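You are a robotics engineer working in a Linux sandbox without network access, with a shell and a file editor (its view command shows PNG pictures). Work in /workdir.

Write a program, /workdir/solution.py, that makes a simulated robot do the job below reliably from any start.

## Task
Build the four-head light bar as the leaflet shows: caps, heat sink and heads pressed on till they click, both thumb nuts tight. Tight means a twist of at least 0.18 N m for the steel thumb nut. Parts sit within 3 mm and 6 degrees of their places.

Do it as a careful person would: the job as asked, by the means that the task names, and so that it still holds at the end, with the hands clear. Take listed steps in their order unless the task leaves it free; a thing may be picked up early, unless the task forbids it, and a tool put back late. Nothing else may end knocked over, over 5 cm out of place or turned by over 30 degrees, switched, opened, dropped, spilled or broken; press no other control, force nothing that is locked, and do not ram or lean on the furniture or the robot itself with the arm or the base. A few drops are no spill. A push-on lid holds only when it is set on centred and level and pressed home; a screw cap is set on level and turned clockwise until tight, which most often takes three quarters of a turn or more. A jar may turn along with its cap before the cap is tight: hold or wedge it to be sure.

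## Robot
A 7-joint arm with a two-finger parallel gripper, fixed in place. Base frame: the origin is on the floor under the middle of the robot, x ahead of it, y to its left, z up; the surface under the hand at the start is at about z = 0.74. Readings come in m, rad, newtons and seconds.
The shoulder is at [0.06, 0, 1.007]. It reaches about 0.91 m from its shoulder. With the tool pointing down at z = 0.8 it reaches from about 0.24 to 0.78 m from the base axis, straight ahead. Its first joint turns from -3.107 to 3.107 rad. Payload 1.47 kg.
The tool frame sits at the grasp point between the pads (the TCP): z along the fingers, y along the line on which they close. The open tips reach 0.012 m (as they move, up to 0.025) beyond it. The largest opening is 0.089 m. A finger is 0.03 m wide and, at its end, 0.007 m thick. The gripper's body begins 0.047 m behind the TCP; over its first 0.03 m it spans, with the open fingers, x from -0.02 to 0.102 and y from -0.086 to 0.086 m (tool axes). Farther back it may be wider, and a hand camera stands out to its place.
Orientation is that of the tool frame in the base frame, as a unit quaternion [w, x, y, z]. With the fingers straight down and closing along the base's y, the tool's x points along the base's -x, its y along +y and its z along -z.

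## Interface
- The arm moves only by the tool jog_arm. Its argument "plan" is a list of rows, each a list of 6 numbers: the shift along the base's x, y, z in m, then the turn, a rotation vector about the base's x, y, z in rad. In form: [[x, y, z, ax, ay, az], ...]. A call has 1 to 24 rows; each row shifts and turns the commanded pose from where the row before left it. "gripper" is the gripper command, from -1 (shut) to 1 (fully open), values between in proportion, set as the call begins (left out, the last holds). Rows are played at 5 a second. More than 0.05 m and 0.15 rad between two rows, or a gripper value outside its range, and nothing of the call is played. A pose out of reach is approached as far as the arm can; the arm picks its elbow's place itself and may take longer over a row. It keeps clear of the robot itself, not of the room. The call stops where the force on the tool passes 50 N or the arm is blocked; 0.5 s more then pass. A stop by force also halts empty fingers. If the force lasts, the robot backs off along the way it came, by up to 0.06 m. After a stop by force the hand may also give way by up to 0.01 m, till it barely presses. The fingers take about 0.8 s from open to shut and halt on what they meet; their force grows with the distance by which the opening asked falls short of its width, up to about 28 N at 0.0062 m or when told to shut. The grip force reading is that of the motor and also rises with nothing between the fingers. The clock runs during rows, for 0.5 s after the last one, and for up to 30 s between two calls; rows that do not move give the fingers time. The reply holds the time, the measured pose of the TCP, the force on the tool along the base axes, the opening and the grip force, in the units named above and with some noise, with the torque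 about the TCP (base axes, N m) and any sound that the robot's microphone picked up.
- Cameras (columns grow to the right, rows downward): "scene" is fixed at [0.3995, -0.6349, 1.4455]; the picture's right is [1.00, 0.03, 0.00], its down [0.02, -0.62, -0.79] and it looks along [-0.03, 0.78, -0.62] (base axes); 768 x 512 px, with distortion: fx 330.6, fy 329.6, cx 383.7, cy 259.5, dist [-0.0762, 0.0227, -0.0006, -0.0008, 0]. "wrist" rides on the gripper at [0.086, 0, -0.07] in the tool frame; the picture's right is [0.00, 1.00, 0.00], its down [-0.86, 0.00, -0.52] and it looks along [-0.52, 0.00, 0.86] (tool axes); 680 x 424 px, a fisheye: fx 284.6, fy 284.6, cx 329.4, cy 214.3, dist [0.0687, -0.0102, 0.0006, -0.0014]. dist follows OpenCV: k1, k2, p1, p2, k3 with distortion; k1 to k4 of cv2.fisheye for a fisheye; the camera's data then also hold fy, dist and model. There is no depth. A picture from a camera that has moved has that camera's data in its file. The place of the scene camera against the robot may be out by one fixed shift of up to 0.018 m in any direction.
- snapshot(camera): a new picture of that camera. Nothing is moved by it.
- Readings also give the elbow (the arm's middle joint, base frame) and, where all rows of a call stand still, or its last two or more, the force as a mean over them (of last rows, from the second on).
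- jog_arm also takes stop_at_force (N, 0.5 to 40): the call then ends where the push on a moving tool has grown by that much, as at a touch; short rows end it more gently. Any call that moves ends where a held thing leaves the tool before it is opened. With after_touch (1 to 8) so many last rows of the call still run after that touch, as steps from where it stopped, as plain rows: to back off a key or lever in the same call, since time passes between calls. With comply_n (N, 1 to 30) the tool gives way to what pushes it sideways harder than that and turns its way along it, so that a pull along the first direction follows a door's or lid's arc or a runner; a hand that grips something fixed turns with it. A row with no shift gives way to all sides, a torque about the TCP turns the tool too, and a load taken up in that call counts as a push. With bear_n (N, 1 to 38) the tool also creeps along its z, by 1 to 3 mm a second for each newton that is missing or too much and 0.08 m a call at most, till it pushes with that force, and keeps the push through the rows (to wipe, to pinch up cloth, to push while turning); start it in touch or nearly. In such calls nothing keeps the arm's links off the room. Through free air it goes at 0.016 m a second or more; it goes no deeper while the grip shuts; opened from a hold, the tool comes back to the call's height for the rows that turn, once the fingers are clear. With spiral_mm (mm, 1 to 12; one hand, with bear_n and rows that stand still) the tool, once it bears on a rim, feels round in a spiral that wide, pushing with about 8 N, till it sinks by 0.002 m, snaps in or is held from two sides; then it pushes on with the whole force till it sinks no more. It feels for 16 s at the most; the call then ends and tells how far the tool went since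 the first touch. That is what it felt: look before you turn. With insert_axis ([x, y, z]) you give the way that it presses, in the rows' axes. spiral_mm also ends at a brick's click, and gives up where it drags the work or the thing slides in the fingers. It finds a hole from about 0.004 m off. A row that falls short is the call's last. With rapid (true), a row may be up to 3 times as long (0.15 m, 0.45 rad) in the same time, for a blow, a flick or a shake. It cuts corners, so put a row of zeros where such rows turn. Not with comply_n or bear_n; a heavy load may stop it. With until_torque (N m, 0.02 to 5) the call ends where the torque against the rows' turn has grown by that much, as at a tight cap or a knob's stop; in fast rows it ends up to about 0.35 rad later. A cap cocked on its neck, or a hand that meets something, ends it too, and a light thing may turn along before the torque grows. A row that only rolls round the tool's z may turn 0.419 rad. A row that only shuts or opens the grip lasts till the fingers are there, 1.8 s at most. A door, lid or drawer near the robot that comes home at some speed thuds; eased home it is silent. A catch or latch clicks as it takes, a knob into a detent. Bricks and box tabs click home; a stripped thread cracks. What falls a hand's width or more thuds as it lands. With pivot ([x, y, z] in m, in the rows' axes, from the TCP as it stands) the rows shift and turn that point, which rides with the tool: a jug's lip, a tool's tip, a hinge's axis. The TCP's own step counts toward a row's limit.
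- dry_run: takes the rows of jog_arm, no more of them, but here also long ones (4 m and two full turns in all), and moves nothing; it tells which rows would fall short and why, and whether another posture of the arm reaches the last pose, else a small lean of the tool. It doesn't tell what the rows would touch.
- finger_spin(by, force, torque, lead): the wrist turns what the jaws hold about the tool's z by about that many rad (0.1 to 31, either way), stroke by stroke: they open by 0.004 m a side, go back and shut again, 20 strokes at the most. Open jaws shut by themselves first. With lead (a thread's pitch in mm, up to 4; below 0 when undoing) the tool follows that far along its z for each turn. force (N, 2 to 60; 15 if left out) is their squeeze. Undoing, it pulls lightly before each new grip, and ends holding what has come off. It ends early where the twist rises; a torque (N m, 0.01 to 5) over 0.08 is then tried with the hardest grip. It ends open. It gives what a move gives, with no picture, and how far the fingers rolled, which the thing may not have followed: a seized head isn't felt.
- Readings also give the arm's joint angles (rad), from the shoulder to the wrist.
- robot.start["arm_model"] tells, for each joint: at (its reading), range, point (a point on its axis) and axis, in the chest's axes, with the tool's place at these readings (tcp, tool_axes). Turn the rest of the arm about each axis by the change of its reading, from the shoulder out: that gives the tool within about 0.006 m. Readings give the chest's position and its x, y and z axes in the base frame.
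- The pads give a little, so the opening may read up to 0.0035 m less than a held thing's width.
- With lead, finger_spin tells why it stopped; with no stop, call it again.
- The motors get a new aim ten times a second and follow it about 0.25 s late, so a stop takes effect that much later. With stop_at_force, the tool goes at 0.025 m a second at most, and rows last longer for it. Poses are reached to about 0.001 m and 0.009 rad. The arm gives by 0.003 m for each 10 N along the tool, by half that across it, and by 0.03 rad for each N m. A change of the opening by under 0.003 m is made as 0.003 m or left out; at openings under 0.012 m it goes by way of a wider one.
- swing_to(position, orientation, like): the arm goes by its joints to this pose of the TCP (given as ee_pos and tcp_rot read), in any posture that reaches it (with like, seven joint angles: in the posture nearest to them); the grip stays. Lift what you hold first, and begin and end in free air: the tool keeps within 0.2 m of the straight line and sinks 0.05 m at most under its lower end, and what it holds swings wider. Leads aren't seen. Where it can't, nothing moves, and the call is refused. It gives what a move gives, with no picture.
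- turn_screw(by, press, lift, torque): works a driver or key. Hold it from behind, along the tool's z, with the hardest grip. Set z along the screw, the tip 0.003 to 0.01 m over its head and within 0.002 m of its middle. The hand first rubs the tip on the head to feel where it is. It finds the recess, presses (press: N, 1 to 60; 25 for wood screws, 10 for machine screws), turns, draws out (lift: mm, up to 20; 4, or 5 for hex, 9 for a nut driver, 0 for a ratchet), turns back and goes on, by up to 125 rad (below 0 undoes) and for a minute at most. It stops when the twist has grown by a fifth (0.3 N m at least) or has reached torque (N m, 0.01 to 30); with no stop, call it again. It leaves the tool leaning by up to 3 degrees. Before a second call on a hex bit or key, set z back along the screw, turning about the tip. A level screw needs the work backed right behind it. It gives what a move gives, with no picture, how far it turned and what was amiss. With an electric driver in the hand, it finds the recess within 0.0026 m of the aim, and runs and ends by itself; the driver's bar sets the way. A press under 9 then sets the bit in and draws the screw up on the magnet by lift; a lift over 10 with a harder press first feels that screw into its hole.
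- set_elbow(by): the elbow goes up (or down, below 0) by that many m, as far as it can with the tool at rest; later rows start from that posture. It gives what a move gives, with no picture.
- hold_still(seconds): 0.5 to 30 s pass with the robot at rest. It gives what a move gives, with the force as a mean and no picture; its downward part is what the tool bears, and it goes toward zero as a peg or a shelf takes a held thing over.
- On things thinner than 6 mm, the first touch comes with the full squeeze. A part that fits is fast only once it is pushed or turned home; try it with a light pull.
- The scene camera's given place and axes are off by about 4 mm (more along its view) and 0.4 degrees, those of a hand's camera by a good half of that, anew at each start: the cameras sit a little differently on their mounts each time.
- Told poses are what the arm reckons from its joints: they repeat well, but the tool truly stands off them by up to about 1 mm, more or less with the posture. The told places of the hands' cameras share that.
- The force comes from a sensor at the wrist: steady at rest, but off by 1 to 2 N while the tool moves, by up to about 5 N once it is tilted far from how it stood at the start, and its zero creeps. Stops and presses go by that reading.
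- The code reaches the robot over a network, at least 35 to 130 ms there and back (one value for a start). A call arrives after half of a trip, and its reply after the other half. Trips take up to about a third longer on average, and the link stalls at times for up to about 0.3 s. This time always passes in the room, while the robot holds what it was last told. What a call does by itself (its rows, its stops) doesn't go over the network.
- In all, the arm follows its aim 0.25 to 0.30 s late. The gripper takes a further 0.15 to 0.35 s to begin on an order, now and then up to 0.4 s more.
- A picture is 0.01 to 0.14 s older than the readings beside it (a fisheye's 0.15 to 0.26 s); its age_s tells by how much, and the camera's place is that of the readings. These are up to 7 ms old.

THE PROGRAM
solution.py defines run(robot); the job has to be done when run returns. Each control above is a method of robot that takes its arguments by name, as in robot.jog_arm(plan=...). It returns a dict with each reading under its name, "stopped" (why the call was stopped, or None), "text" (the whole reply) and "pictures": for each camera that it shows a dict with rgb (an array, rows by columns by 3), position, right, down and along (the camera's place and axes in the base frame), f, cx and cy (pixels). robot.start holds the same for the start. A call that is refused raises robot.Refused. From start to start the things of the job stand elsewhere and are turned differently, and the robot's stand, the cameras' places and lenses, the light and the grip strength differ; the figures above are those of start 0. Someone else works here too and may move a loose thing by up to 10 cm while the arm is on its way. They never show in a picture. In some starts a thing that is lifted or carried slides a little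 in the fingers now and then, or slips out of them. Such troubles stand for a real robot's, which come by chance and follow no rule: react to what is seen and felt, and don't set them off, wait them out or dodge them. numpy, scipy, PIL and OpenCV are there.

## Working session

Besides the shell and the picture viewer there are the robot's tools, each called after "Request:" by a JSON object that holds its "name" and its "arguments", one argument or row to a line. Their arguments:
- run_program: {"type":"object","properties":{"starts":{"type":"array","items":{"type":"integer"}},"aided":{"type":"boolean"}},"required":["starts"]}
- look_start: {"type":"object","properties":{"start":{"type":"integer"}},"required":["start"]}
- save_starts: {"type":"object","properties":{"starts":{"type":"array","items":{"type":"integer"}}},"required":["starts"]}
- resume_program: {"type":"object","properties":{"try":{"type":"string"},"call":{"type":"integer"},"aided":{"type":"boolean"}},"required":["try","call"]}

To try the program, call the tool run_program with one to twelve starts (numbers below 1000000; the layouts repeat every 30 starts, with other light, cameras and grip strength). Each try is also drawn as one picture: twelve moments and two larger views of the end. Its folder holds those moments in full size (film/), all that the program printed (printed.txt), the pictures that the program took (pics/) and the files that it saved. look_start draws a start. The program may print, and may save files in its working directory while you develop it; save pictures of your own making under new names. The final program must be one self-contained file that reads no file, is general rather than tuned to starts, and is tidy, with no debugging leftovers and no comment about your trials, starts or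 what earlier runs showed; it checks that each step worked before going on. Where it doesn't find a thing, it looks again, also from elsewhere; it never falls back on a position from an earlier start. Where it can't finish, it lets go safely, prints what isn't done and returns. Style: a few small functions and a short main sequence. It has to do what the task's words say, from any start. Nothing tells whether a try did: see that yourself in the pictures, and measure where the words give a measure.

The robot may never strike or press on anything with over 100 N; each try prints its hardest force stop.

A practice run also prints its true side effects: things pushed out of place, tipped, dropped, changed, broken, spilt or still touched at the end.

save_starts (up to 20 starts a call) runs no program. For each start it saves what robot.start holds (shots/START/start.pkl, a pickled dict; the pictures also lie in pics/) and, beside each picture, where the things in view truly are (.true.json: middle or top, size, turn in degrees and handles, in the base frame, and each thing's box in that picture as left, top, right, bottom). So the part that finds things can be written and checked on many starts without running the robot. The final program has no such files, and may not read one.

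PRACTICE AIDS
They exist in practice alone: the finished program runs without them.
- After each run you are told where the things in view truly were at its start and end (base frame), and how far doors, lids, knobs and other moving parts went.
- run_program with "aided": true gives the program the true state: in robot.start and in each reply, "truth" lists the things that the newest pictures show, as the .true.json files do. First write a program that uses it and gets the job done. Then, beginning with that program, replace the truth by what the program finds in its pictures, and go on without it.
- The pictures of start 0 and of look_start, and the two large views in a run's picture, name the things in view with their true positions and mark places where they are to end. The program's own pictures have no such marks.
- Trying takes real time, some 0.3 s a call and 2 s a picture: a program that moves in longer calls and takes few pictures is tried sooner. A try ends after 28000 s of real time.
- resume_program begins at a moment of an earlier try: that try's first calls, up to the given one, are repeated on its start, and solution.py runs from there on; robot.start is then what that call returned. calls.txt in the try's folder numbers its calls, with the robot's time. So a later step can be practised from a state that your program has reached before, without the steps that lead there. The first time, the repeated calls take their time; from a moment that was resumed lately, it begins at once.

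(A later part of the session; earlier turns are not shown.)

Request:
{"name": "run_program", "arguments": {
  "starts": [260,261,262,263,264,265,266,267,268,269,271,274]
}}

```text
start 260: the program ran to its end; ended at 1915 s after 914 calls; force stops 0; side effects: none; picture: runs/025_start260/film.png
truly, at the start (base frame, m): white spacer sleeve middle [0.316, 0.248, 0.754], turned 105.0 degrees; white spacer sleeve middle [0.278, 0.128, 0.754], turned -8.0 degrees; white spacer sleeve middle [0.298, -0.097, 0.754], turned -31.0 degrees; white spacer sleeve middle [0.281, 0.249, 0.754], turned 9.0 degrees; tilt motor middle [0.674, 0.379, 0.757], turned 138.0 degrees; tilt motor middle [0.429, 0.395, 0.757], turned 75.0 degrees; small control board middle [0.564, 0.361, 0.746], turned -164.0 degrees; long bar cover middle [0.605, 0.004, 0.776], turned -90.0 degrees; blue stud cap middle [0.382, 0.311, 0.747], turned -36.0 degrees; blue stud cap middle [0.359, -0.302, 0.747], turned -70.0 degrees; blue stud cap middle [0.336, -0.001, 0.747], turned 128.0 degrees; blue stud cap middle [0.462, -0.453, 0.747], turned -100.0 degrees; heat sink middle [0.494, 0.329, 0.749], turned -171.0 degrees; steel thumb nut middle [0.335, 0.308, 0.747], turned 14.0 degrees; steel thumb nut middle [0.271, -0.296, 0.747], turned 67.0 degrees; pixel head middle [0.295, -0.396, 0.765], turned -128.0 degrees
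truly, at the end (base frame, m): white spacer sleeve middle [0.401, 0.355, 0.754], turned 10.0 degrees; tilt motor middle [0.435, -0.103, 0.797], turned -180.0 degrees; tilt motor middle [0.435, 0.104, 0.797], turned 0.0 degrees; small control board middle [0.564, 0.361, 0.746], turned -164.0 degrees; long bar cover middle [0.605, 0.004, 0.776], turned -90.0 degrees; blue stud cap middle [0.501, 0.479, 0.747], turned -161.0 degrees; steel thumb nut middle [0.335, 0.308, 0.747], turned 14.0 degrees; pixel head middle [0.517, -0.379, 0.765], turned -107.0 degrees; pixel head middle [0.567, -0.305, 0.765], turned 2.0 degrees

start 261: the program ran to its end; ended at 1538 s after 783 calls; force stops 0; side effects: none; picture: runs/025_start261/film.png
truly, at the start (base frame, m): white spacer sleeve middle [0.322, 0.159, 0.754], turned -7.0 degrees; white spacer sleeve middle [0.357, 0.07, 0.754], turned -27.0 degrees; white spacer sleeve middle [0.324, 0.24, 0.754], turned 158.0 degrees; white spacer sleeve middle [0.33, -0.358, 0.754], turned 74.0 degrees; tilt motor middle [0.733, 0.268, 0.757], turned 142.0 degrees; tilt motor middle [0.5, 0.179, 0.757], turned -123.0 degrees; small control board middle [0.476, 0.327, 0.746], turned -157.0 degrees; long bar cover middle [0.662, -0.13, 0.776], turned -90.0 degrees; blue stud cap middle [0.378, -0.199, 0.747], turned -140.0 degrees; blue stud cap middle [0.305, 0.003, 0.747], turned -22.0 degrees; blue stud cap middle [0.478, -0.468, 0.747], turned 120.0 degrees; blue stud cap middle [0.396, -0.419, 0.747], turned 79.0 degrees; heat sink middle [0.392, -0.367, 0.749], turned -137.0 degrees; steel thumb nut middle [0.418, 0.142, 0.747], turned -88.0 degrees; steel thumb nut middle [0.327, -0.136, 0.747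], turned -46.0 degrees; pixel head middle [0.352, -0.297, 0.765], turned 130.0 degrees
truly, at the end (base frame, m): white spacer sleeve middle [0.322, 0.159, 0.754], turned -7.0 degrees; white spacer sleeve middle [0.357, 0.07, 0.754], turned -27.0 degrees; white spacer sleeve middle [0.33, -0.358, 0.754], turned 74.0 degrees; tilt motor middle [0.485, -0.253, 0.797], turned 180.0 degrees; tilt motor middle [0.485, -0.046, 0.797], turned -180.0 degrees; small control board middle [0.476, 0.327, 0.746], turned -157.0 degrees; long bar cover middle [0.662, -0.13, 0.776], turned -90.0 degrees; blue stud cap middle [0.378, -0.199, 0.747], turned -140.0 degrees; blue stud cap middle [0.305, 0.003, 0.747], turned -22.0 degrees; blue stud cap middle [0.478, -0.468, 0.747], turned 120.0 degrees; blue stud cap middle [0.396, -0.419, 0.747], turned 79.0 degrees; heat sink middle [0.416, -0.089, 0.754], turned 29.0 degrees; steel thumb nut middle [0.327, -0.136, 0.747], turned -46.0 degrees; pixel head middle [0.352, -0.297, 0.765], turned 130.0 degrees; pixel head middle [0.55, -0.479, 0.765], turned -3.0 degrees; pixel head middle [0.632, -0.422, 0.765], turned 88.0 degrees

start 262: the program ran to its end; ended at 2208 s after 1082 calls; force stops 0; side effects: none; picture: runs/025_start262/film.png
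truly, at the start (base frame, m): white spacer sleeve middle [0.781, 0.287, 0.754], turned -112.0 degrees; white spacer sleeve middle [0.373, 0.04, 0.754], turned -160.0 degrees; white spacer sleeve middle [0.379, 0.272, 0.754], turned 81.0 degrees; white spacer sleeve middle [0.366, 0.234, 0.754], turned -37.0 degrees; tilt motor middle [0.42, 0.529, 0.757], turned 76.0 degrees; tilt motor middle [0.652, 0.482, 0.757], turned 81.0 degrees; small control board middle [0.552, 0.533, 0.746], turned -90.0 degrees; long bar cover middle [0.67, 0.166, 0.776], turned -89.0 degrees; blue stud cap middle [0.36, 0.193, 0.747], turned 45.0 degrees; blue stud cap middle [0.353, -0.048, 0.747], turned 38.0 degrees; blue stud cap middle [0.655, -0.139, 0.747], turned 143.0 degrees; blue stud cap middle [0.514, -0.343, 0.747], turned -117.0 degrees; heat sink middle [0.357, -0.007, 0.749], turned -23.0 degrees; steel thumb nut middle [0.359, 0.329, 0.747], turned 41.0 degrees; steel thumb nut middle [0.421, 0.116, 0.747], turned 142.0 degrees; pixel head middle [0.422, -0.031, 0.765], turned -76.0 degrees
truly, at the end (base frame, m): white spacer sleeve middle [0.373, 0.04, 0.754], turned -160.0 degrees; white spacer sleeve middle [0.379, 0.272, 0.754], turned 81.0 degrees; white spacer sleeve middle [0.366, 0.234, 0.754], turned -37.0 degrees; tilt motor middle [0.535, 0.254, 0.797], turned 0.0 degrees; tilt motor middle [0.535, 0.047, 0.797], turned 0.0 degrees; small control board middle [0.552, 0.533, 0.746], turned -90.0 degrees; long bar cover middle [0.67, 0.166, 0.776], turned -89.0 degrees; blue stud cap middle [0.36, 0.193, 0.747], turned 45.0 degrees; blue stud cap middle [0.353, -0.048, 0.747], turned 38.0 degrees; blue stud cap middle [0.422, 0.405, 0.747], turned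 -72.0 degrees; blue stud cap middle [0.45, 0.483, 0.747], turned 82.0 degrees; heat sink middle [0.469, 0.031, 0.753], turned 87.0 degrees; steel thumb nut middle [0.359, 0.329, 0.747], turned 41.0 degrees; steel thumb nut middle [0.421, 0.116, 0.747], turned 142.0 degrees; pixel head middle [0.422, -0.031, 0.765], turned -76.0 degrees; pixel head middle [0.527, -0.205, 0.765], turned -2.0 degrees

start 263: the program ran to its end; ended at 913 s after 492 calls; force stops 0; side effects: none; picture: runs/025_start263/film.png
truly, at the start (base frame, m): white spacer sleeve middle [0.762, 0.03, 0.754], turned -63.0 degrees; white spacer sleeve middle [0.372, -0.072, 0.754], turned -172.0 degrees; white spacer sleeve middle [0.436, -0.251, 0.754], turned -145.0 degrees; white spacer sleeve middle [0.447, -0.162, 0.754], turned -17.0 degrees; tilt motor middle [0.411, 0.375, 0.757], turned 131.0 degrees; tilt motor middle [0.587, 0.462, 0.757], turned -98.0 degrees; small control board middle [0.77, 0.439, 0.746], turned 139.0 degrees; long bar cover middle [0.668, 0.088, 0.776], turned -92.0 degrees; blue stud cap middle [0.431, -0.115, 0.747], turned 76.0 degrees; blue stud cap middle [0.368, -0.11, 0.747], turned -12.0 degrees; blue stud cap middle [0.359, -0.275, 0.747], turned 146.0 degrees; blue stud cap middle [0.388, -0.347, 0.747], turned 40.0 degrees; heat sink middle [0.385, -0.014, 0.749], turned 0.0 degrees; steel thumb nut middle [0.504, 0.361, 0.747], turned -164.0 degrees; steel thumb nut middle [0.375, 0.147, 0.747], turned -115.0 degrees; pixel head middle [0.367, -0.214, 0.765], turned -79.0 degrees
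truly, at the end (base frame, m): white spacer sleeve middle [0.762, 0.03, 0.754], turned -63.0 degrees; white spacer sleeve middle [0.372, -0.072, 0.754], turned -172.0 degrees; white spacer sleeve middle [0.436, -0.251, 0.754], turned -145.0 degrees; white spacer sleeve middle [0.447, -0.162, 0.754], turned -17.0 degrees; tilt motor middle [0.535, 0.154, 0.797], turned 0.0 degrees; tilt motor middle [0.535, -0.053, 0.797], turned -180.0 degrees; small control board middle [0.77, 0.439, 0.746], turned 139.0 degrees; long bar cover middle [0.668, 0.088, 0.776], turned -92.0 degrees; blue stud cap middle [0.431, -0.115, 0.747], turned 76.0 degrees; blue stud cap middle [0.425, -0.345, 0.747], turned 20.0 degrees; blue stud cap middle [0.522, -0.131, 0.787], turned -130.0 degrees; blue stud cap middle [0.46, 0.156, 0.747], turned 71.0 degrees; heat sink middle [0.468, 0.112, 0.749], turned 64.0 degrees; steel thumb nut middle [0.504, 0.361, 0.747], turned -164.0 degrees; steel thumb nut middle [0.375, 0.147, 0.747], turned -115.0 degrees; pixel head middle [0.367, -0.214, 0.765], turned -79.0 degrees

start 264: the program ran to its end; ended at 1451 s after 728 calls; force stops 0; side effects: none; picture: runs/025_start264/film.png
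truly, at the start (base frame, m): white spacer sleeve middle [0.299, 0.231, 0.754], turned 150.0 degrees; white spacer sleeve middle [0.197, 0.344, 0.754], turned -46.0 degrees; white spacer sleeve middle [0.356, 0.485, 0.754], turned 85.0 degrees; white spacer sleeve middle [0.677, 0.388, 0.754], turned -147.0 degrees; tilt motor middle [0.472, 0.615, 0.757], turned 171.0 degrees; tilt motor middle [0.265, 0.468, 0.757], turned 49.0 degrees; small control board middle [0.234, 0.565, 0.746], turned -37.0 degrees; long bar cover middle [0.613, 0.326, 0.776], turned -46.0 degrees; blue stud cap middle [0.485, 0.088, 0.747], turned 25.0 degrees; blue stud cap middle [0.268, 0.202, 0.747], turned 5.0 degrees; blue stud cap middle [0.534, 0.081, 0.747], turned -16.0 degrees; blue stud cap middle [0.502, 0.055, 0.747], turned 168.0 degrees; heat sink middle [0.668, -0.023, 0.749], turned 158.0 degrees; steel thumb nut middle [0.302, 0.408, 0.747], turned -41.0 degrees; steel thumb nut middle [0.6, 0.025, 0.747], turned 77.0 degrees; pixel head middle [0.761, -0.072, 0.765], turned -32.0 degrees
truly, at the end (base frame, m): white spacer sleeve middle [0.299, 0.231, 0.754], turned 150.0 degrees; white spacer sleeve middle [0.197, 0.344, 0.754], turned -46.0 degrees; white spacer sleeve middle [0.356, 0.485, 0.754], turned 85.0 degrees; white spacer sleeve middle [0.677, 0.388, 0.754], turned -147.0 degrees; tilt motor middle [0.593, 0.164, 0.797], turned -135.0 degrees; tilt motor middle [0.447, 0.31, 0.797], turned 45.0 degrees; small control board middle [0.234, 0.565, 0.746], turned -37.0 degrees; long bar cover middle [0.613, 0.326, 0.776], turned -46.0 degrees; blue stud cap middle [0.485, 0.088, 0.747], turned 25.0 degrees; blue stud cap middle [0.615, -0.049, 0.747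], turned -105.0 degrees; blue stud cap middle [0.534, 0.081, 0.747], turned -16.0 degrees; blue stud cap middle [0.502, 0.055, 0.747], turned 168.0 degrees; heat sink middle [0.209, 0.434, 0.749], turned -109.0 degrees; steel thumb nut middle [0.302, 0.408, 0.747], turned -41.0 degrees; steel thumb nut middle [0.6, 0.025, 0.747], turned 77.0 degrees; pixel head middle [0.761, -0.072, 0.765], turned -32.0 degrees

start 265: the program ran to its end; ended at 2360 s after 1185 calls; force stops 0; side effects: none; picture: runs/025_start265/film.png
truly, at the start (base frame, m): white spacer sleeve middle [0.488, 0.342, 0.754], turned -53.0 degrees; white spacer sleeve middle [0.482, 0.299, 0.754], turned -10.0 degrees; white spacer sleeve middle [0.445, 0.123, 0.754], turned 16.0 degrees; white spacer sleeve middle [0.418, -0.017, 0.754], turned 77.0 degrees; tilt motor middle [0.474, 0.406, 0.757], turned -13.0 degrees; tilt motor middle [0.572, 0.505, 0.757], turned -66.0 degrees; small control board middle [0.685, 0.448, 0.746], turned -99.0 degrees; long bar cover middle [0.753, 0.091, 0.776], turned -88.0 degrees; blue stud cap middle [0.563, 0.391, 0.747], turned 87.0 degrees; blue stud cap middle [0.411, 0.017, 0.747], turned -71.0 degrees; blue stud cap middle [0.423, 0.088, 0.747], turned 6.0 degrees; blue stud cap middle [0.449, -0.061, 0.747], turned 9.0 degrees; heat sink middle [0.503, -0.162, 0.749], turned -10.0 degrees; steel thumb nut middle [0.4, 0.255, 0.747], turned -171.0 degrees; steel thumb nut middle [0.424, 0.17, 0.747], turned 106.0 degrees; pixel head middle [0.649, -0.215, 0.765], turned 13.0 degrees
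truly, at the end (base frame, m): white spacer sleeve middle [0.488, 0.342, 0.754], turned -53.0 degrees; white spacer sleeve middle [0.482, 0.299, 0.754], turned -10.0 degrees; white spacer sleeve middle [0.445, 0.123, 0.754], turned 16.0 degrees; white spacer sleeve middle [0.418, -0.017, 0.754], turned 77.0 degrees; tilt motor middle [0.585, 0.204, 0.797], turned 0.0 degrees; tilt motor middle [0.585, -0.003, 0.797], turned 180.0 degrees; small control board middle [0.685, 0.448, 0.746], turned -99.0 degrees; long bar cover middle [0.753, 0.091, 0.776], turned -88.0 degrees; blue stud cap middle [0.525, -0.001, 0.747], turned 41.0 degrees; blue stud cap middle [0.411, 0.017, 0.747], turned -71.0 degrees; blue stud cap middle [0.423, 0.088, 0.747], turned 6.0 degrees; blue stud cap middle [0.526, -0.246, 0.747], turned -34.0 degrees; heat sink middle [0.472, 0.499, 0.749], turned 80.0 degrees; steel thumb nut middle [0.4, 0.255, 0.747], turned -171.0 degrees; steel thumb nut middle [0.424, 0.17, 0.747], turned 106.0 degrees; pixel head middle [0.649, -0.215, 0.765], turned 13.0 degrees

start 266: the program ran to its end; ended at 1641 s after 870 calls; force stops 0; side effects: none; picture: runs/025_start266/film.png
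truly, at the start (base frame, m): white spacer sleeve middle [0.061, 0.469, 0.754], turned 163.0 degrees; white spacer sleeve middle [0.135, 0.342, 0.754], turned 5.0 degrees; white spacer sleeve middle [0.306, 0.278, 0.754], turned 19.0 degrees; white spacer sleeve middle [0.189, 0.576, 0.754], turned 15.0 degrees; tilt motor middle [0.277, 0.718, 0.757], turned 4.0 degrees; tilt motor middle [0.137, 0.787, 0.757], turned 144.0 degrees; small control board middle [0.06, 0.577, 0.746], turned -15.0 degrees; long bar cover middle [0.508, 0.478, 0.776], turned -45.0 degrees; blue stud cap middle [0.535, -0.001, 0.747], turned 12.0 degrees; blue stud cap middle [0.249, 0.298, 0.747], turned 38.0 degrees; blue stud cap middle [0.696, 0.075, 0.747], turned 10.0 degrees; blue stud cap middle [0.634, 0.091, 0.747], turned -21.0 degrees; heat sink middle [0.472, 0.096, 0.749], turned -124.0 degrees; steel thumb nut middle [0.432, 0.145, 0.747], turned 176.0 degrees; steel thumb nut middle [0.12, 0.425, 0.747], turned -59.0 degrees; pixel head middle [0.689, 0.17, 0.765], turned -11.0 degrees
truly, at the end (base frame, m): white spacer sleeve middle [0.061, 0.469, 0.754], turned 163.0 degrees; white spacer sleeve middle [0.135, 0.342, 0.754], turned 5.0 degrees; white spacer sleeve middle [0.299, 0.278, 0.754], turned 24.0 degrees; white spacer sleeve middle [0.189, 0.576, 0.754], turned 15.0 degrees; tilt motor middle [0.305, 0.452, 0.797], turned 45.0 degrees; tilt motor middle [0.452, 0.305, 0.797], turned 45.0 degrees; small control board middle [0.06, 0.577, 0.746], turned -15.0 degrees; long bar cover middle [0.508, 0.478, 0.776], turned -45.0 degrees; blue stud cap middle [0.488, 0.184, 0.747], turned -42.0 degrees; blue stud cap middle [0.686, -0.049, 0.747], turned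 -79.0 degrees; blue stud cap middle [0.696, 0.075, 0.747], turned 10.0 degrees; blue stud cap middle [0.219, 0.449, 0.747], turned 59.0 degrees; heat sink middle [0.472, 0.096, 0.749], turned -124.0 degrees; steel thumb nut middle [0.432, 0.145, 0.747], turned 176.0 degrees; steel thumb nut middle [0.12, 0.425, 0.747], turned -59.0 degrees; pixel head middle [0.689, 0.17, 0.765], turned -11.0 degrees
A setback: the motor is no longer where it was.

start 267: the program ran to its end; ended at 2311 s after 1200 calls; force stops 0; side effects: none; picture: runs/025_start267/film.png
truly, at the start (base frame, m): white spacer sleeve middle [0.58, 0.5, 0.754], turned -167.0 degrees; white spacer sleeve middle [0.451, -0.082, 0.754], turned 50.0 degrees; white spacer sleeve middle [0.394, 0.292, 0.754], turned -51.0 degrees; white spacer sleeve middle [0.528, 0.39, 0.754], turned 48.0 degrees; tilt motor middle [0.389, 0.378, 0.757], turned -80.0 degrees; tilt motor middle [0.428, 0.497, 0.757], turned 139.0 degrees; small control board middle [0.619, 0.409, 0.746], turned -129.0 degrees; long bar cover middle [0.696, 0.064, 0.776], turned -88.0 degrees; blue stud cap middle [0.563, -0.173, 0.747], turned 160.0 degrees; blue stud cap middle [0.383, -0.004, 0.747], turned -64.0 degrees; blue stud cap middle [0.353, 0.184, 0.747], turned -123.0 degrees; blue stud cap middle [0.418, 0.028, 0.747], turned 138.0 degrees; heat sink middle [0.418, 0.09, 0.749], turned 122.0 degrees; steel thumb nut middle [0.466, 0.406, 0.747], turned -32.0 degrees; steel thumb nut middle [0.387, -0.102, 0.747], turned -22.0 degrees; pixel head middle [0.404, -0.189, 0.765], turned -180.0 degrees
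truly, at the end (base frame, m): white spacer sleeve middle [0.58, 0.5, 0.754], turned -167.0 degrees; white spacer sleeve middle [0.451, -0.082, 0.754], turned 50.0 degrees; white spacer sleeve middle [0.394, 0.292, 0.754], turned -51.0 degrees; white spacer sleeve middle [0.528, 0.39, 0.754], turned 48.0 degrees; tilt motor middle [0.535, 0.204, 0.797], turned 180.0 degrees; tilt motor middle [0.535, -0.003, 0.797], turned 0.0 degrees; small control board middle [0.619, 0.409, 0.746], turned -129.0 degrees; long bar cover middle [0.696, 0.064, 0.776], turned -88.0 degrees; blue stud cap middle [0.563, -0.173, 0.747], turned 160.0 degrees; blue stud cap middle [0.475, -0.125, 0.747], turned -98.0 degrees; blue stud cap middle [0.401, 0.38, 0.747], turned -104.0 degrees; blue stud cap middle [0.418, 0.028, 0.747], turned 138.0 degrees; heat sink middle [0.439, 0.275, 0.759], turned -51.0 degrees; steel thumb nut middle [0.466, 0.406, 0.747], turned -32.0 degrees; steel thumb nut middle [0.387, -0.102, 0.747], turned -22.0 degrees; pixel head middle [0.404, -0.189, 0.765], turned -180.0 degrees

start 268: the program ran to its end; ended at 1917 s after 949 calls; force stops 0; side effects: none; picture: runs/025_start268/film.png
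truly, at the start (base frame, m): white spacer sleeve middle [0.53, 0.134, 0.76], turned 107.0 degrees; white spacer sleeve middle [0.503, 0.232, 0.754], turned -175.0 degrees; white spacer sleeve middle [0.504, -0.037, 0.754], turned -16.0 degrees; white spacer sleeve middle [0.471, 0.052, 0.754], turned -2.0 degrees; tilt motor middle [0.608, 0.437, 0.757], turned 132.0 degrees; tilt motor middle [0.626, 0.313, 0.757], turned 65.0 degrees; small control board middle [0.765, 0.359, 0.746], turned -108.0 degrees; long bar cover middle [0.78, 0.023, 0.776], turned -94.0 degrees; blue stud cap middle [0.487, -0.078, 0.747], turned 29.0 degrees; blue stud cap middle [0.543, 0.259, 0.747], turned -118.0 degrees; blue stud cap middle [0.528, -0.124, 0.747], turned 90.0 degrees; blue stud cap middle [0.542, -0.026, 0.747], turned -126.0 degrees; heat sink middle [0.534, -0.08, 0.749], turned -3.0 degrees; steel thumb nut middle [0.441, 0.122, 0.747], turned 106.0 degrees; steel thumb nut middle [0.548, -0.238, 0.747], turned 32.0 degrees; pixel head middle [0.664, -0.298, 0.765], turned -10.0 degrees
truly, at the end (base frame, m): white spacer sleeve middle [0.53, 0.134, 0.76], turned 107.0 degrees; white spacer sleeve middle [0.503, 0.232, 0.754], turned -175.0 degrees; white spacer sleeve middle [0.504, -0.037, 0.754], turned -16.0 degrees; white spacer sleeve middle [0.471, 0.052, 0.754], turned -2.0 degrees; tilt motor middle [0.635, -0.103, 0.797], turned -180.0 degrees; tilt motor middle [0.634, 0.104, 0.797], turned 0.0 degrees; small control board middle [0.765, 0.359, 0.746], turned -108.0 degrees; long bar cover middle [0.78, 0.023, 0.776], turned -94.0 degrees; blue stud cap middle [0.487, -0.078, 0.747], turned 29.0 degrees; blue stud cap middle [0.543, 0.259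, 0.747], turned -118.0 degrees; blue stud cap middle [0.528, -0.124, 0.747], turned 90.0 degrees; blue stud cap middle [0.62, 0.306, 0.747], turned 26.0 degrees; heat sink middle [0.549, 0.356, 0.749], turned 36.0 degrees; steel thumb nut middle [0.441, 0.122, 0.747], turned 106.0 degrees; steel thumb nut middle [0.548, -0.238, 0.747], turned 32.0 degrees; pixel head middle [0.664, -0.298, 0.765], turned -10.0 degrees

start 269: the program ran to its end; ended at 939 s after 442 calls; force stops 0; side effects: none; picture: runs/025_start269/film.png
truly, at the start (base frame, m): white spacer sleeve middle [0.418, 0.422, 0.754], turned 96.0 degrees; white spacer sleeve middle [0.503, 0.264, 0.754], turned 126.0 degrees; white spacer sleeve middle [0.48, 0.339, 0.754], turned 99.0 degrees; white spacer sleeve middle [0.467, 0.276, 0.754], turned -34.0 degrees; tilt motor middle [0.536, 0.367, 0.757], turned 81.0 degrees; tilt motor middle [0.477, 0.493, 0.757], turned -71.0 degrees; small control board middle [0.763, 0.334, 0.746], turned 152.0 degrees; long bar cover middle [0.742, 0.022, 0.776], turned -91.0 degrees; blue stud cap middle [0.491, -0.126, 0.747], turned 79.0 degrees; blue stud cap middle [0.425, 0.013, 0.747], turned 169.0 degrees; blue stud cap middle [0.402, -0.09, 0.747], turned -165.0 degrees; blue stud cap middle [0.751, -0.316, 0.747], turned -88.0 degrees; heat sink middle [0.416, 0.269, 0.749], turned 132.0 degrees; steel thumb nut middle [0.455, -0.064, 0.747], turned -132.0 degrees; steel thumb nut middle [0.432, 0.321, 0.747], turned -122.0 degrees; pixel head middle [0.866, -0.309, 0.765], turned -155.0 degrees
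truly, at the end (base frame, m): white spacer sleeve middle [0.503, 0.264, 0.754], turned 126.0 degrees; white spacer sleeve middle [0.48, 0.339, 0.754], turned 99.0 degrees; white spacer sleeve middle [0.467, 0.276, 0.754], turned -34.0 degrees; tilt motor middle [0.585, 0.154, 0.797], turned 0.0 degrees; tilt motor middle [0.585, -0.053, 0.797], turned 180.0 degrees; small control board middle [0.763, 0.334, 0.746], turned 152.0 degrees; long bar cover middle [0.742, 0.022, 0.776], turned -91.0 degrees; blue stud cap middle [0.475, -0.345, 0.747], turned -80.0 degrees; blue stud cap middle [0.518, 0.215, 0.747], turned 10.0 degrees; blue stud cap middle [0.486, 0.117, 0.753], turned 23.0 degrees; blue stud cap middle [0.751, -0.316, 0.747], turned -88.0 degrees; heat sink middle [0.416, 0.269, 0.749], turned 132.0 degrees; steel thumb nut middle [0.455, -0.064, 0.747], turned -132.0 degrees; steel thumb nut middle [0.432, 0.321, 0.747], turned -122.0 degrees; pixel head middle [0.866, -0.309, 0.765], turned -155.0 degrees; pixel head middle [0.515, -0.245, 0.765], turned -52.0 degrees
A setback: the motor is no longer where it was.

start 271: the program ran to its end; ended at 778 s after 378 calls; force stops 0; side effects: none; picture: runs/025_start271/film.png
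truly, at the start (base frame, m): white spacer sleeve middle [0.445, 0.381, 0.754], turned 87.0 degrees; white spacer sleeve middle [0.389, 0.32, 0.754], turned -85.0 degrees; white spacer sleeve middle [0.441, 0.315, 0.754], turned 47.0 degrees; white spacer sleeve middle [0.445, -0.145, 0.754], turned -27.0 degrees; tilt motor middle [0.641, 0.389, 0.757], turned 11.0 degrees; tilt motor middle [0.404, 0.474, 0.757], turned -115.0 degrees; small control board middle [0.599, 0.531, 0.746], turned 150.0 degrees; long bar cover middle [0.687, 0.036, 0.776], turned -89.0 degrees; blue stud cap middle [0.377, 0.235, 0.747], turned 164.0 degrees; blue stud cap middle [0.428, -0.233, 0.747], turned -120.0 degrees; blue stud cap middle [0.393, -0.117, 0.747], turned 174.0 degrees; blue stud cap middle [0.423, -0.082, 0.747], turned -43.0 degrees; heat sink middle [0.447, 0.03, 0.749], turned -178.0 degrees; steel thumb nut middle [0.542, 0.34, 0.747], turned -88.0 degrees; steel thumb nut middle [0.414, -0.041, 0.747], turned -103.0 degrees; pixel head middle [0.535, -0.273, 0.765], turned -113.0 degrees
truly, at the end (base frame, m): white spacer sleeve middle [0.5, 0.455, 0.754], turned 3.0 degrees; tilt motor middle [0.641, 0.389, 0.757], turned 11.0 degrees; tilt motor middle [0.404, 0.474, 0.757], turned -115.0 degrees; small control board middle [0.599, 0.531, 0.746], turned 150.0 degrees; long bar cover middle [0.687, 0.036, 0.776], turned -89.0 degrees; blue stud cap middle [0.377, 0.235, 0.747], turned 164.0 degrees; blue stud cap middle [0.428, -0.233, 0.747], turned -120.0 degrees; steel thumb nut middle [0.542, 0.34, 0.747], turned -88.0 degrees; pixel head middle [0.771, -0.36, 0.765], turned 27.0 degrees; pixel head middle [0.628, -0.311, 0.765], turned -57.0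 degrees; peg strip middle [0.43, 0.155, 0.748], turned -90.0 degrees

start 274: the program ran to its end; ended at 1318 s after 693 calls; force stops 0; side effects: none; picture: runs/025_start274/film.png
truly, at the start (base frame, m): white spacer sleeve middle [0.363, -0.054, 0.754], turned 153.0 degrees; white spacer sleeve middle [0.425, 0.339, 0.754], turned -160.0 degrees; white spacer sleeve middle [0.431, -0.186, 0.754], turned 110.0 degrees; white spacer sleeve middle [0.349, 0.104, 0.754], turned 173.0 degrees; tilt motor middle [0.52, 0.381, 0.757], turned -2.0 degrees; tilt motor middle [0.638, 0.455, 0.757], turned -92.0 degrees; small control board middle [0.841, 0.307, 0.746], turned -88.0 degrees; long bar cover middle [0.708, 0.02, 0.776], turned -93.0 degrees; blue stud cap middle [0.43, -0.228, 0.747], turned -172.0 degrees; blue stud cap middle [0.366, 0.249, 0.747], turned -96.0 degrees; blue stud cap middle [0.388, -0.142, 0.747], turned -111.0 degrees; blue stud cap middle [0.381, 0.121, 0.747], turned 98.0 degrees; heat sink middle [0.421, 0.277, 0.749], turned -33.0 degrees; steel thumb nut middle [0.412, 0.044, 0.747], turned 171.0 degrees; steel thumb nut middle [0.391, -0.277, 0.747], turned -23.0 degrees; pixel head middle [0.634, -0.307, 0.765], turned 98.0 degrees
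truly, at the end (base frame, m): white spacer sleeve middle [0.363, -0.054, 0.754], turned 153.0 degrees; white spacer sleeve middle [0.425, 0.339, 0.754], turned -160.0 degrees; white spacer sleeve middle [0.431, -0.186, 0.754], turned 110.0 degrees; white spacer sleeve middle [0.349, 0.104, 0.754], turned 173.0 degrees; tilt motor middle [0.534, 0.154, 0.797], turned 0.0 degrees; tilt motor middle [0.535, -0.053, 0.797], turned -180.0 degrees; small control board middle [0.841, 0.307, 0.746], turned -88.0 degrees; long bar cover middle [0.708, 0.02, 0.776], turned -93.0 degrees; blue stud cap middle [0.6, 0.38, 0.747], turned 28.0 degrees; blue stud cap middle [0.475, -0.078, 0.747], turned -43.0 degrees; blue stud cap middle [0.472, 0.126, 0.747], turned -8.0 degrees; blue stud cap middle [0.472, 0.048, 0.747], turned 16.0 degrees; heat sink middle [0.421, 0.277, 0.749], turned -33.0 degrees; steel thumb nut middle [0.5, 0.381, 0.747], turned 152.0 degrees; steel thumb nut middle [0.391, -0.277, 0.747], turned -23.0 degrees; pixel head middle [0.634, -0.307, 0.765], turned 98.0 degrees
A setback: the motor is no longer where it was.
```

```bash
cd /workdir; ls runs | tail -30; wc -l src/*; cat tmp/exp_hard.py
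```

```text
023_start215
023_start220
023_start221
023_start225
023_start233
023_start238
024_start240
024_start243
024_start245
024_start251
024_start252
024_start253
024_start254
024_start255
024_start256
024_start257
024_start258
024_start259
025_start260
025_start261
025_start262
025_start263
025_start264
025_start265
025_start266
025_start267
025_start268
025_start269
025_start271
025_start274
   95 src/a_geom.py
  179 src/b_view.py
  197 src/c_arm.py
  214 src/d_models.py
  226 src/e_find.py
  214 src/f_stray.py
  354 src/g_plan.py
  492 src/h_work.py
 1971 total

# ================================================================ practice: parts left at hard places
def hard_spot(kind, rng):
    r = kind.size / MM * 0.3
    zone = ['gap', 'gap', 'gap', 'strip', 'wall', 'block', 'block', 'plate'][rng.integers(8)]
    s = rng.choice((-1, 1))
    return zone, dict(gap=(rng.uniform(-170, -40), rng.uniform(-76, -62)), strip=(rng.uniform(-175, -35), rng.uniform(-114, -96)),
                wall=(rng.uniform(0, 230), -53 - r), block=(s * rng.uniform(170, 186 - r / 2), rng.uniform(-28, 28)),
                plate=(s * rng.choice((68, 140)), rng.uniform(-30, 30)))[zone]
def misplace(bench, rng):
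    arm, grasp = bench.arm, bench.held; kind = grasp.thing.kind
    relief = bench.relief(0.002); bare = bench.relief(0)
    part = apply(inverse(grasp.tool), np.vstack([skin(s) for s in kind.solids]))
    body = np.vstack([hand_points(grasp.grip.width * MM, 0.004), part]); mid = apply(inverse(grasp.tool), kind.middle)
    zone, at = hard_spot(kind, rng); spot = apply(bench.bar, MM * np.array([*at, 0]))
    tip = rng.random() < (0.9 if kind is SLEEVE else 0.55); found = []
    for _ in range(150):
        T = pointing_down((0, 0, 0), rng.uniform(0, TURN), rng.uniform(0.85, 1.1) if tip else 0)
        T = shifted(T, spot - apply(T, mid)); T = shifted(T, (0.002 - relief.headroom(apply(T, body))) * UP)
        if abs(arm.polar(T)[5]) < 2.2 and reachable(bench, T, relief): found.append((bare.headroom(apply(T, part)) + rng.uniform(0, 0.01), T))
    if not found: return misplace(bench, rng)
    fall, T = min(found, key=lambda f: f[0])
    note('DROP', kind.name, zone, np.array(at), 'tip', tip, 'fall', fall / MM)
    carry(bench, T); approach(arm, T); thing = let_go(bench); arm.jog([STILL] * 3)
    lift_clear(bench)
    spot = thing.middle - 0.02 * UP
    return find(bench, kind, [spot])
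def _run(robot):
    n = int(abs(robot.start['joint angles'][0]) * 1e3) + int(robot.start['pictures']['wrist']['rgb'].sum())
    rng = np.random.default_rng(n); note('seed', n)
    bench = prepare(robot); checkpoint(bench)
    which = n % 5
    jobs = [[SLEEVE] * 5, [SLEEVE] * 5, [CAP] * 5, [CAP] * 3 + [SINK] * 2, [SINK] * 3 + [CAP] * 2][which]
    if which > 1: persist(bench, MOTOR); persist(bench, MOTOR)
    ok = True
    for i, kind in enumerate(jobs + jobs[-1:]):
        for attempt in range(4):
            try:
                if attempt or not ok: recover(bench)
                fetch(bench, kind); note('FETCHED', stock(bench).count('*'), 'strays left')
                if i < len(jobs): ok = misplace(bench, rng)
                break
            except Trouble as t: note('TROUBLE', t)
        else:
            note('GAVE UP'); break
        if DEV['t'] > 1100 and i < len(jobs) - 1: jobs = jobs[:i + 1]
        if i >= len(jobs): break
    withdraw(bench)
```

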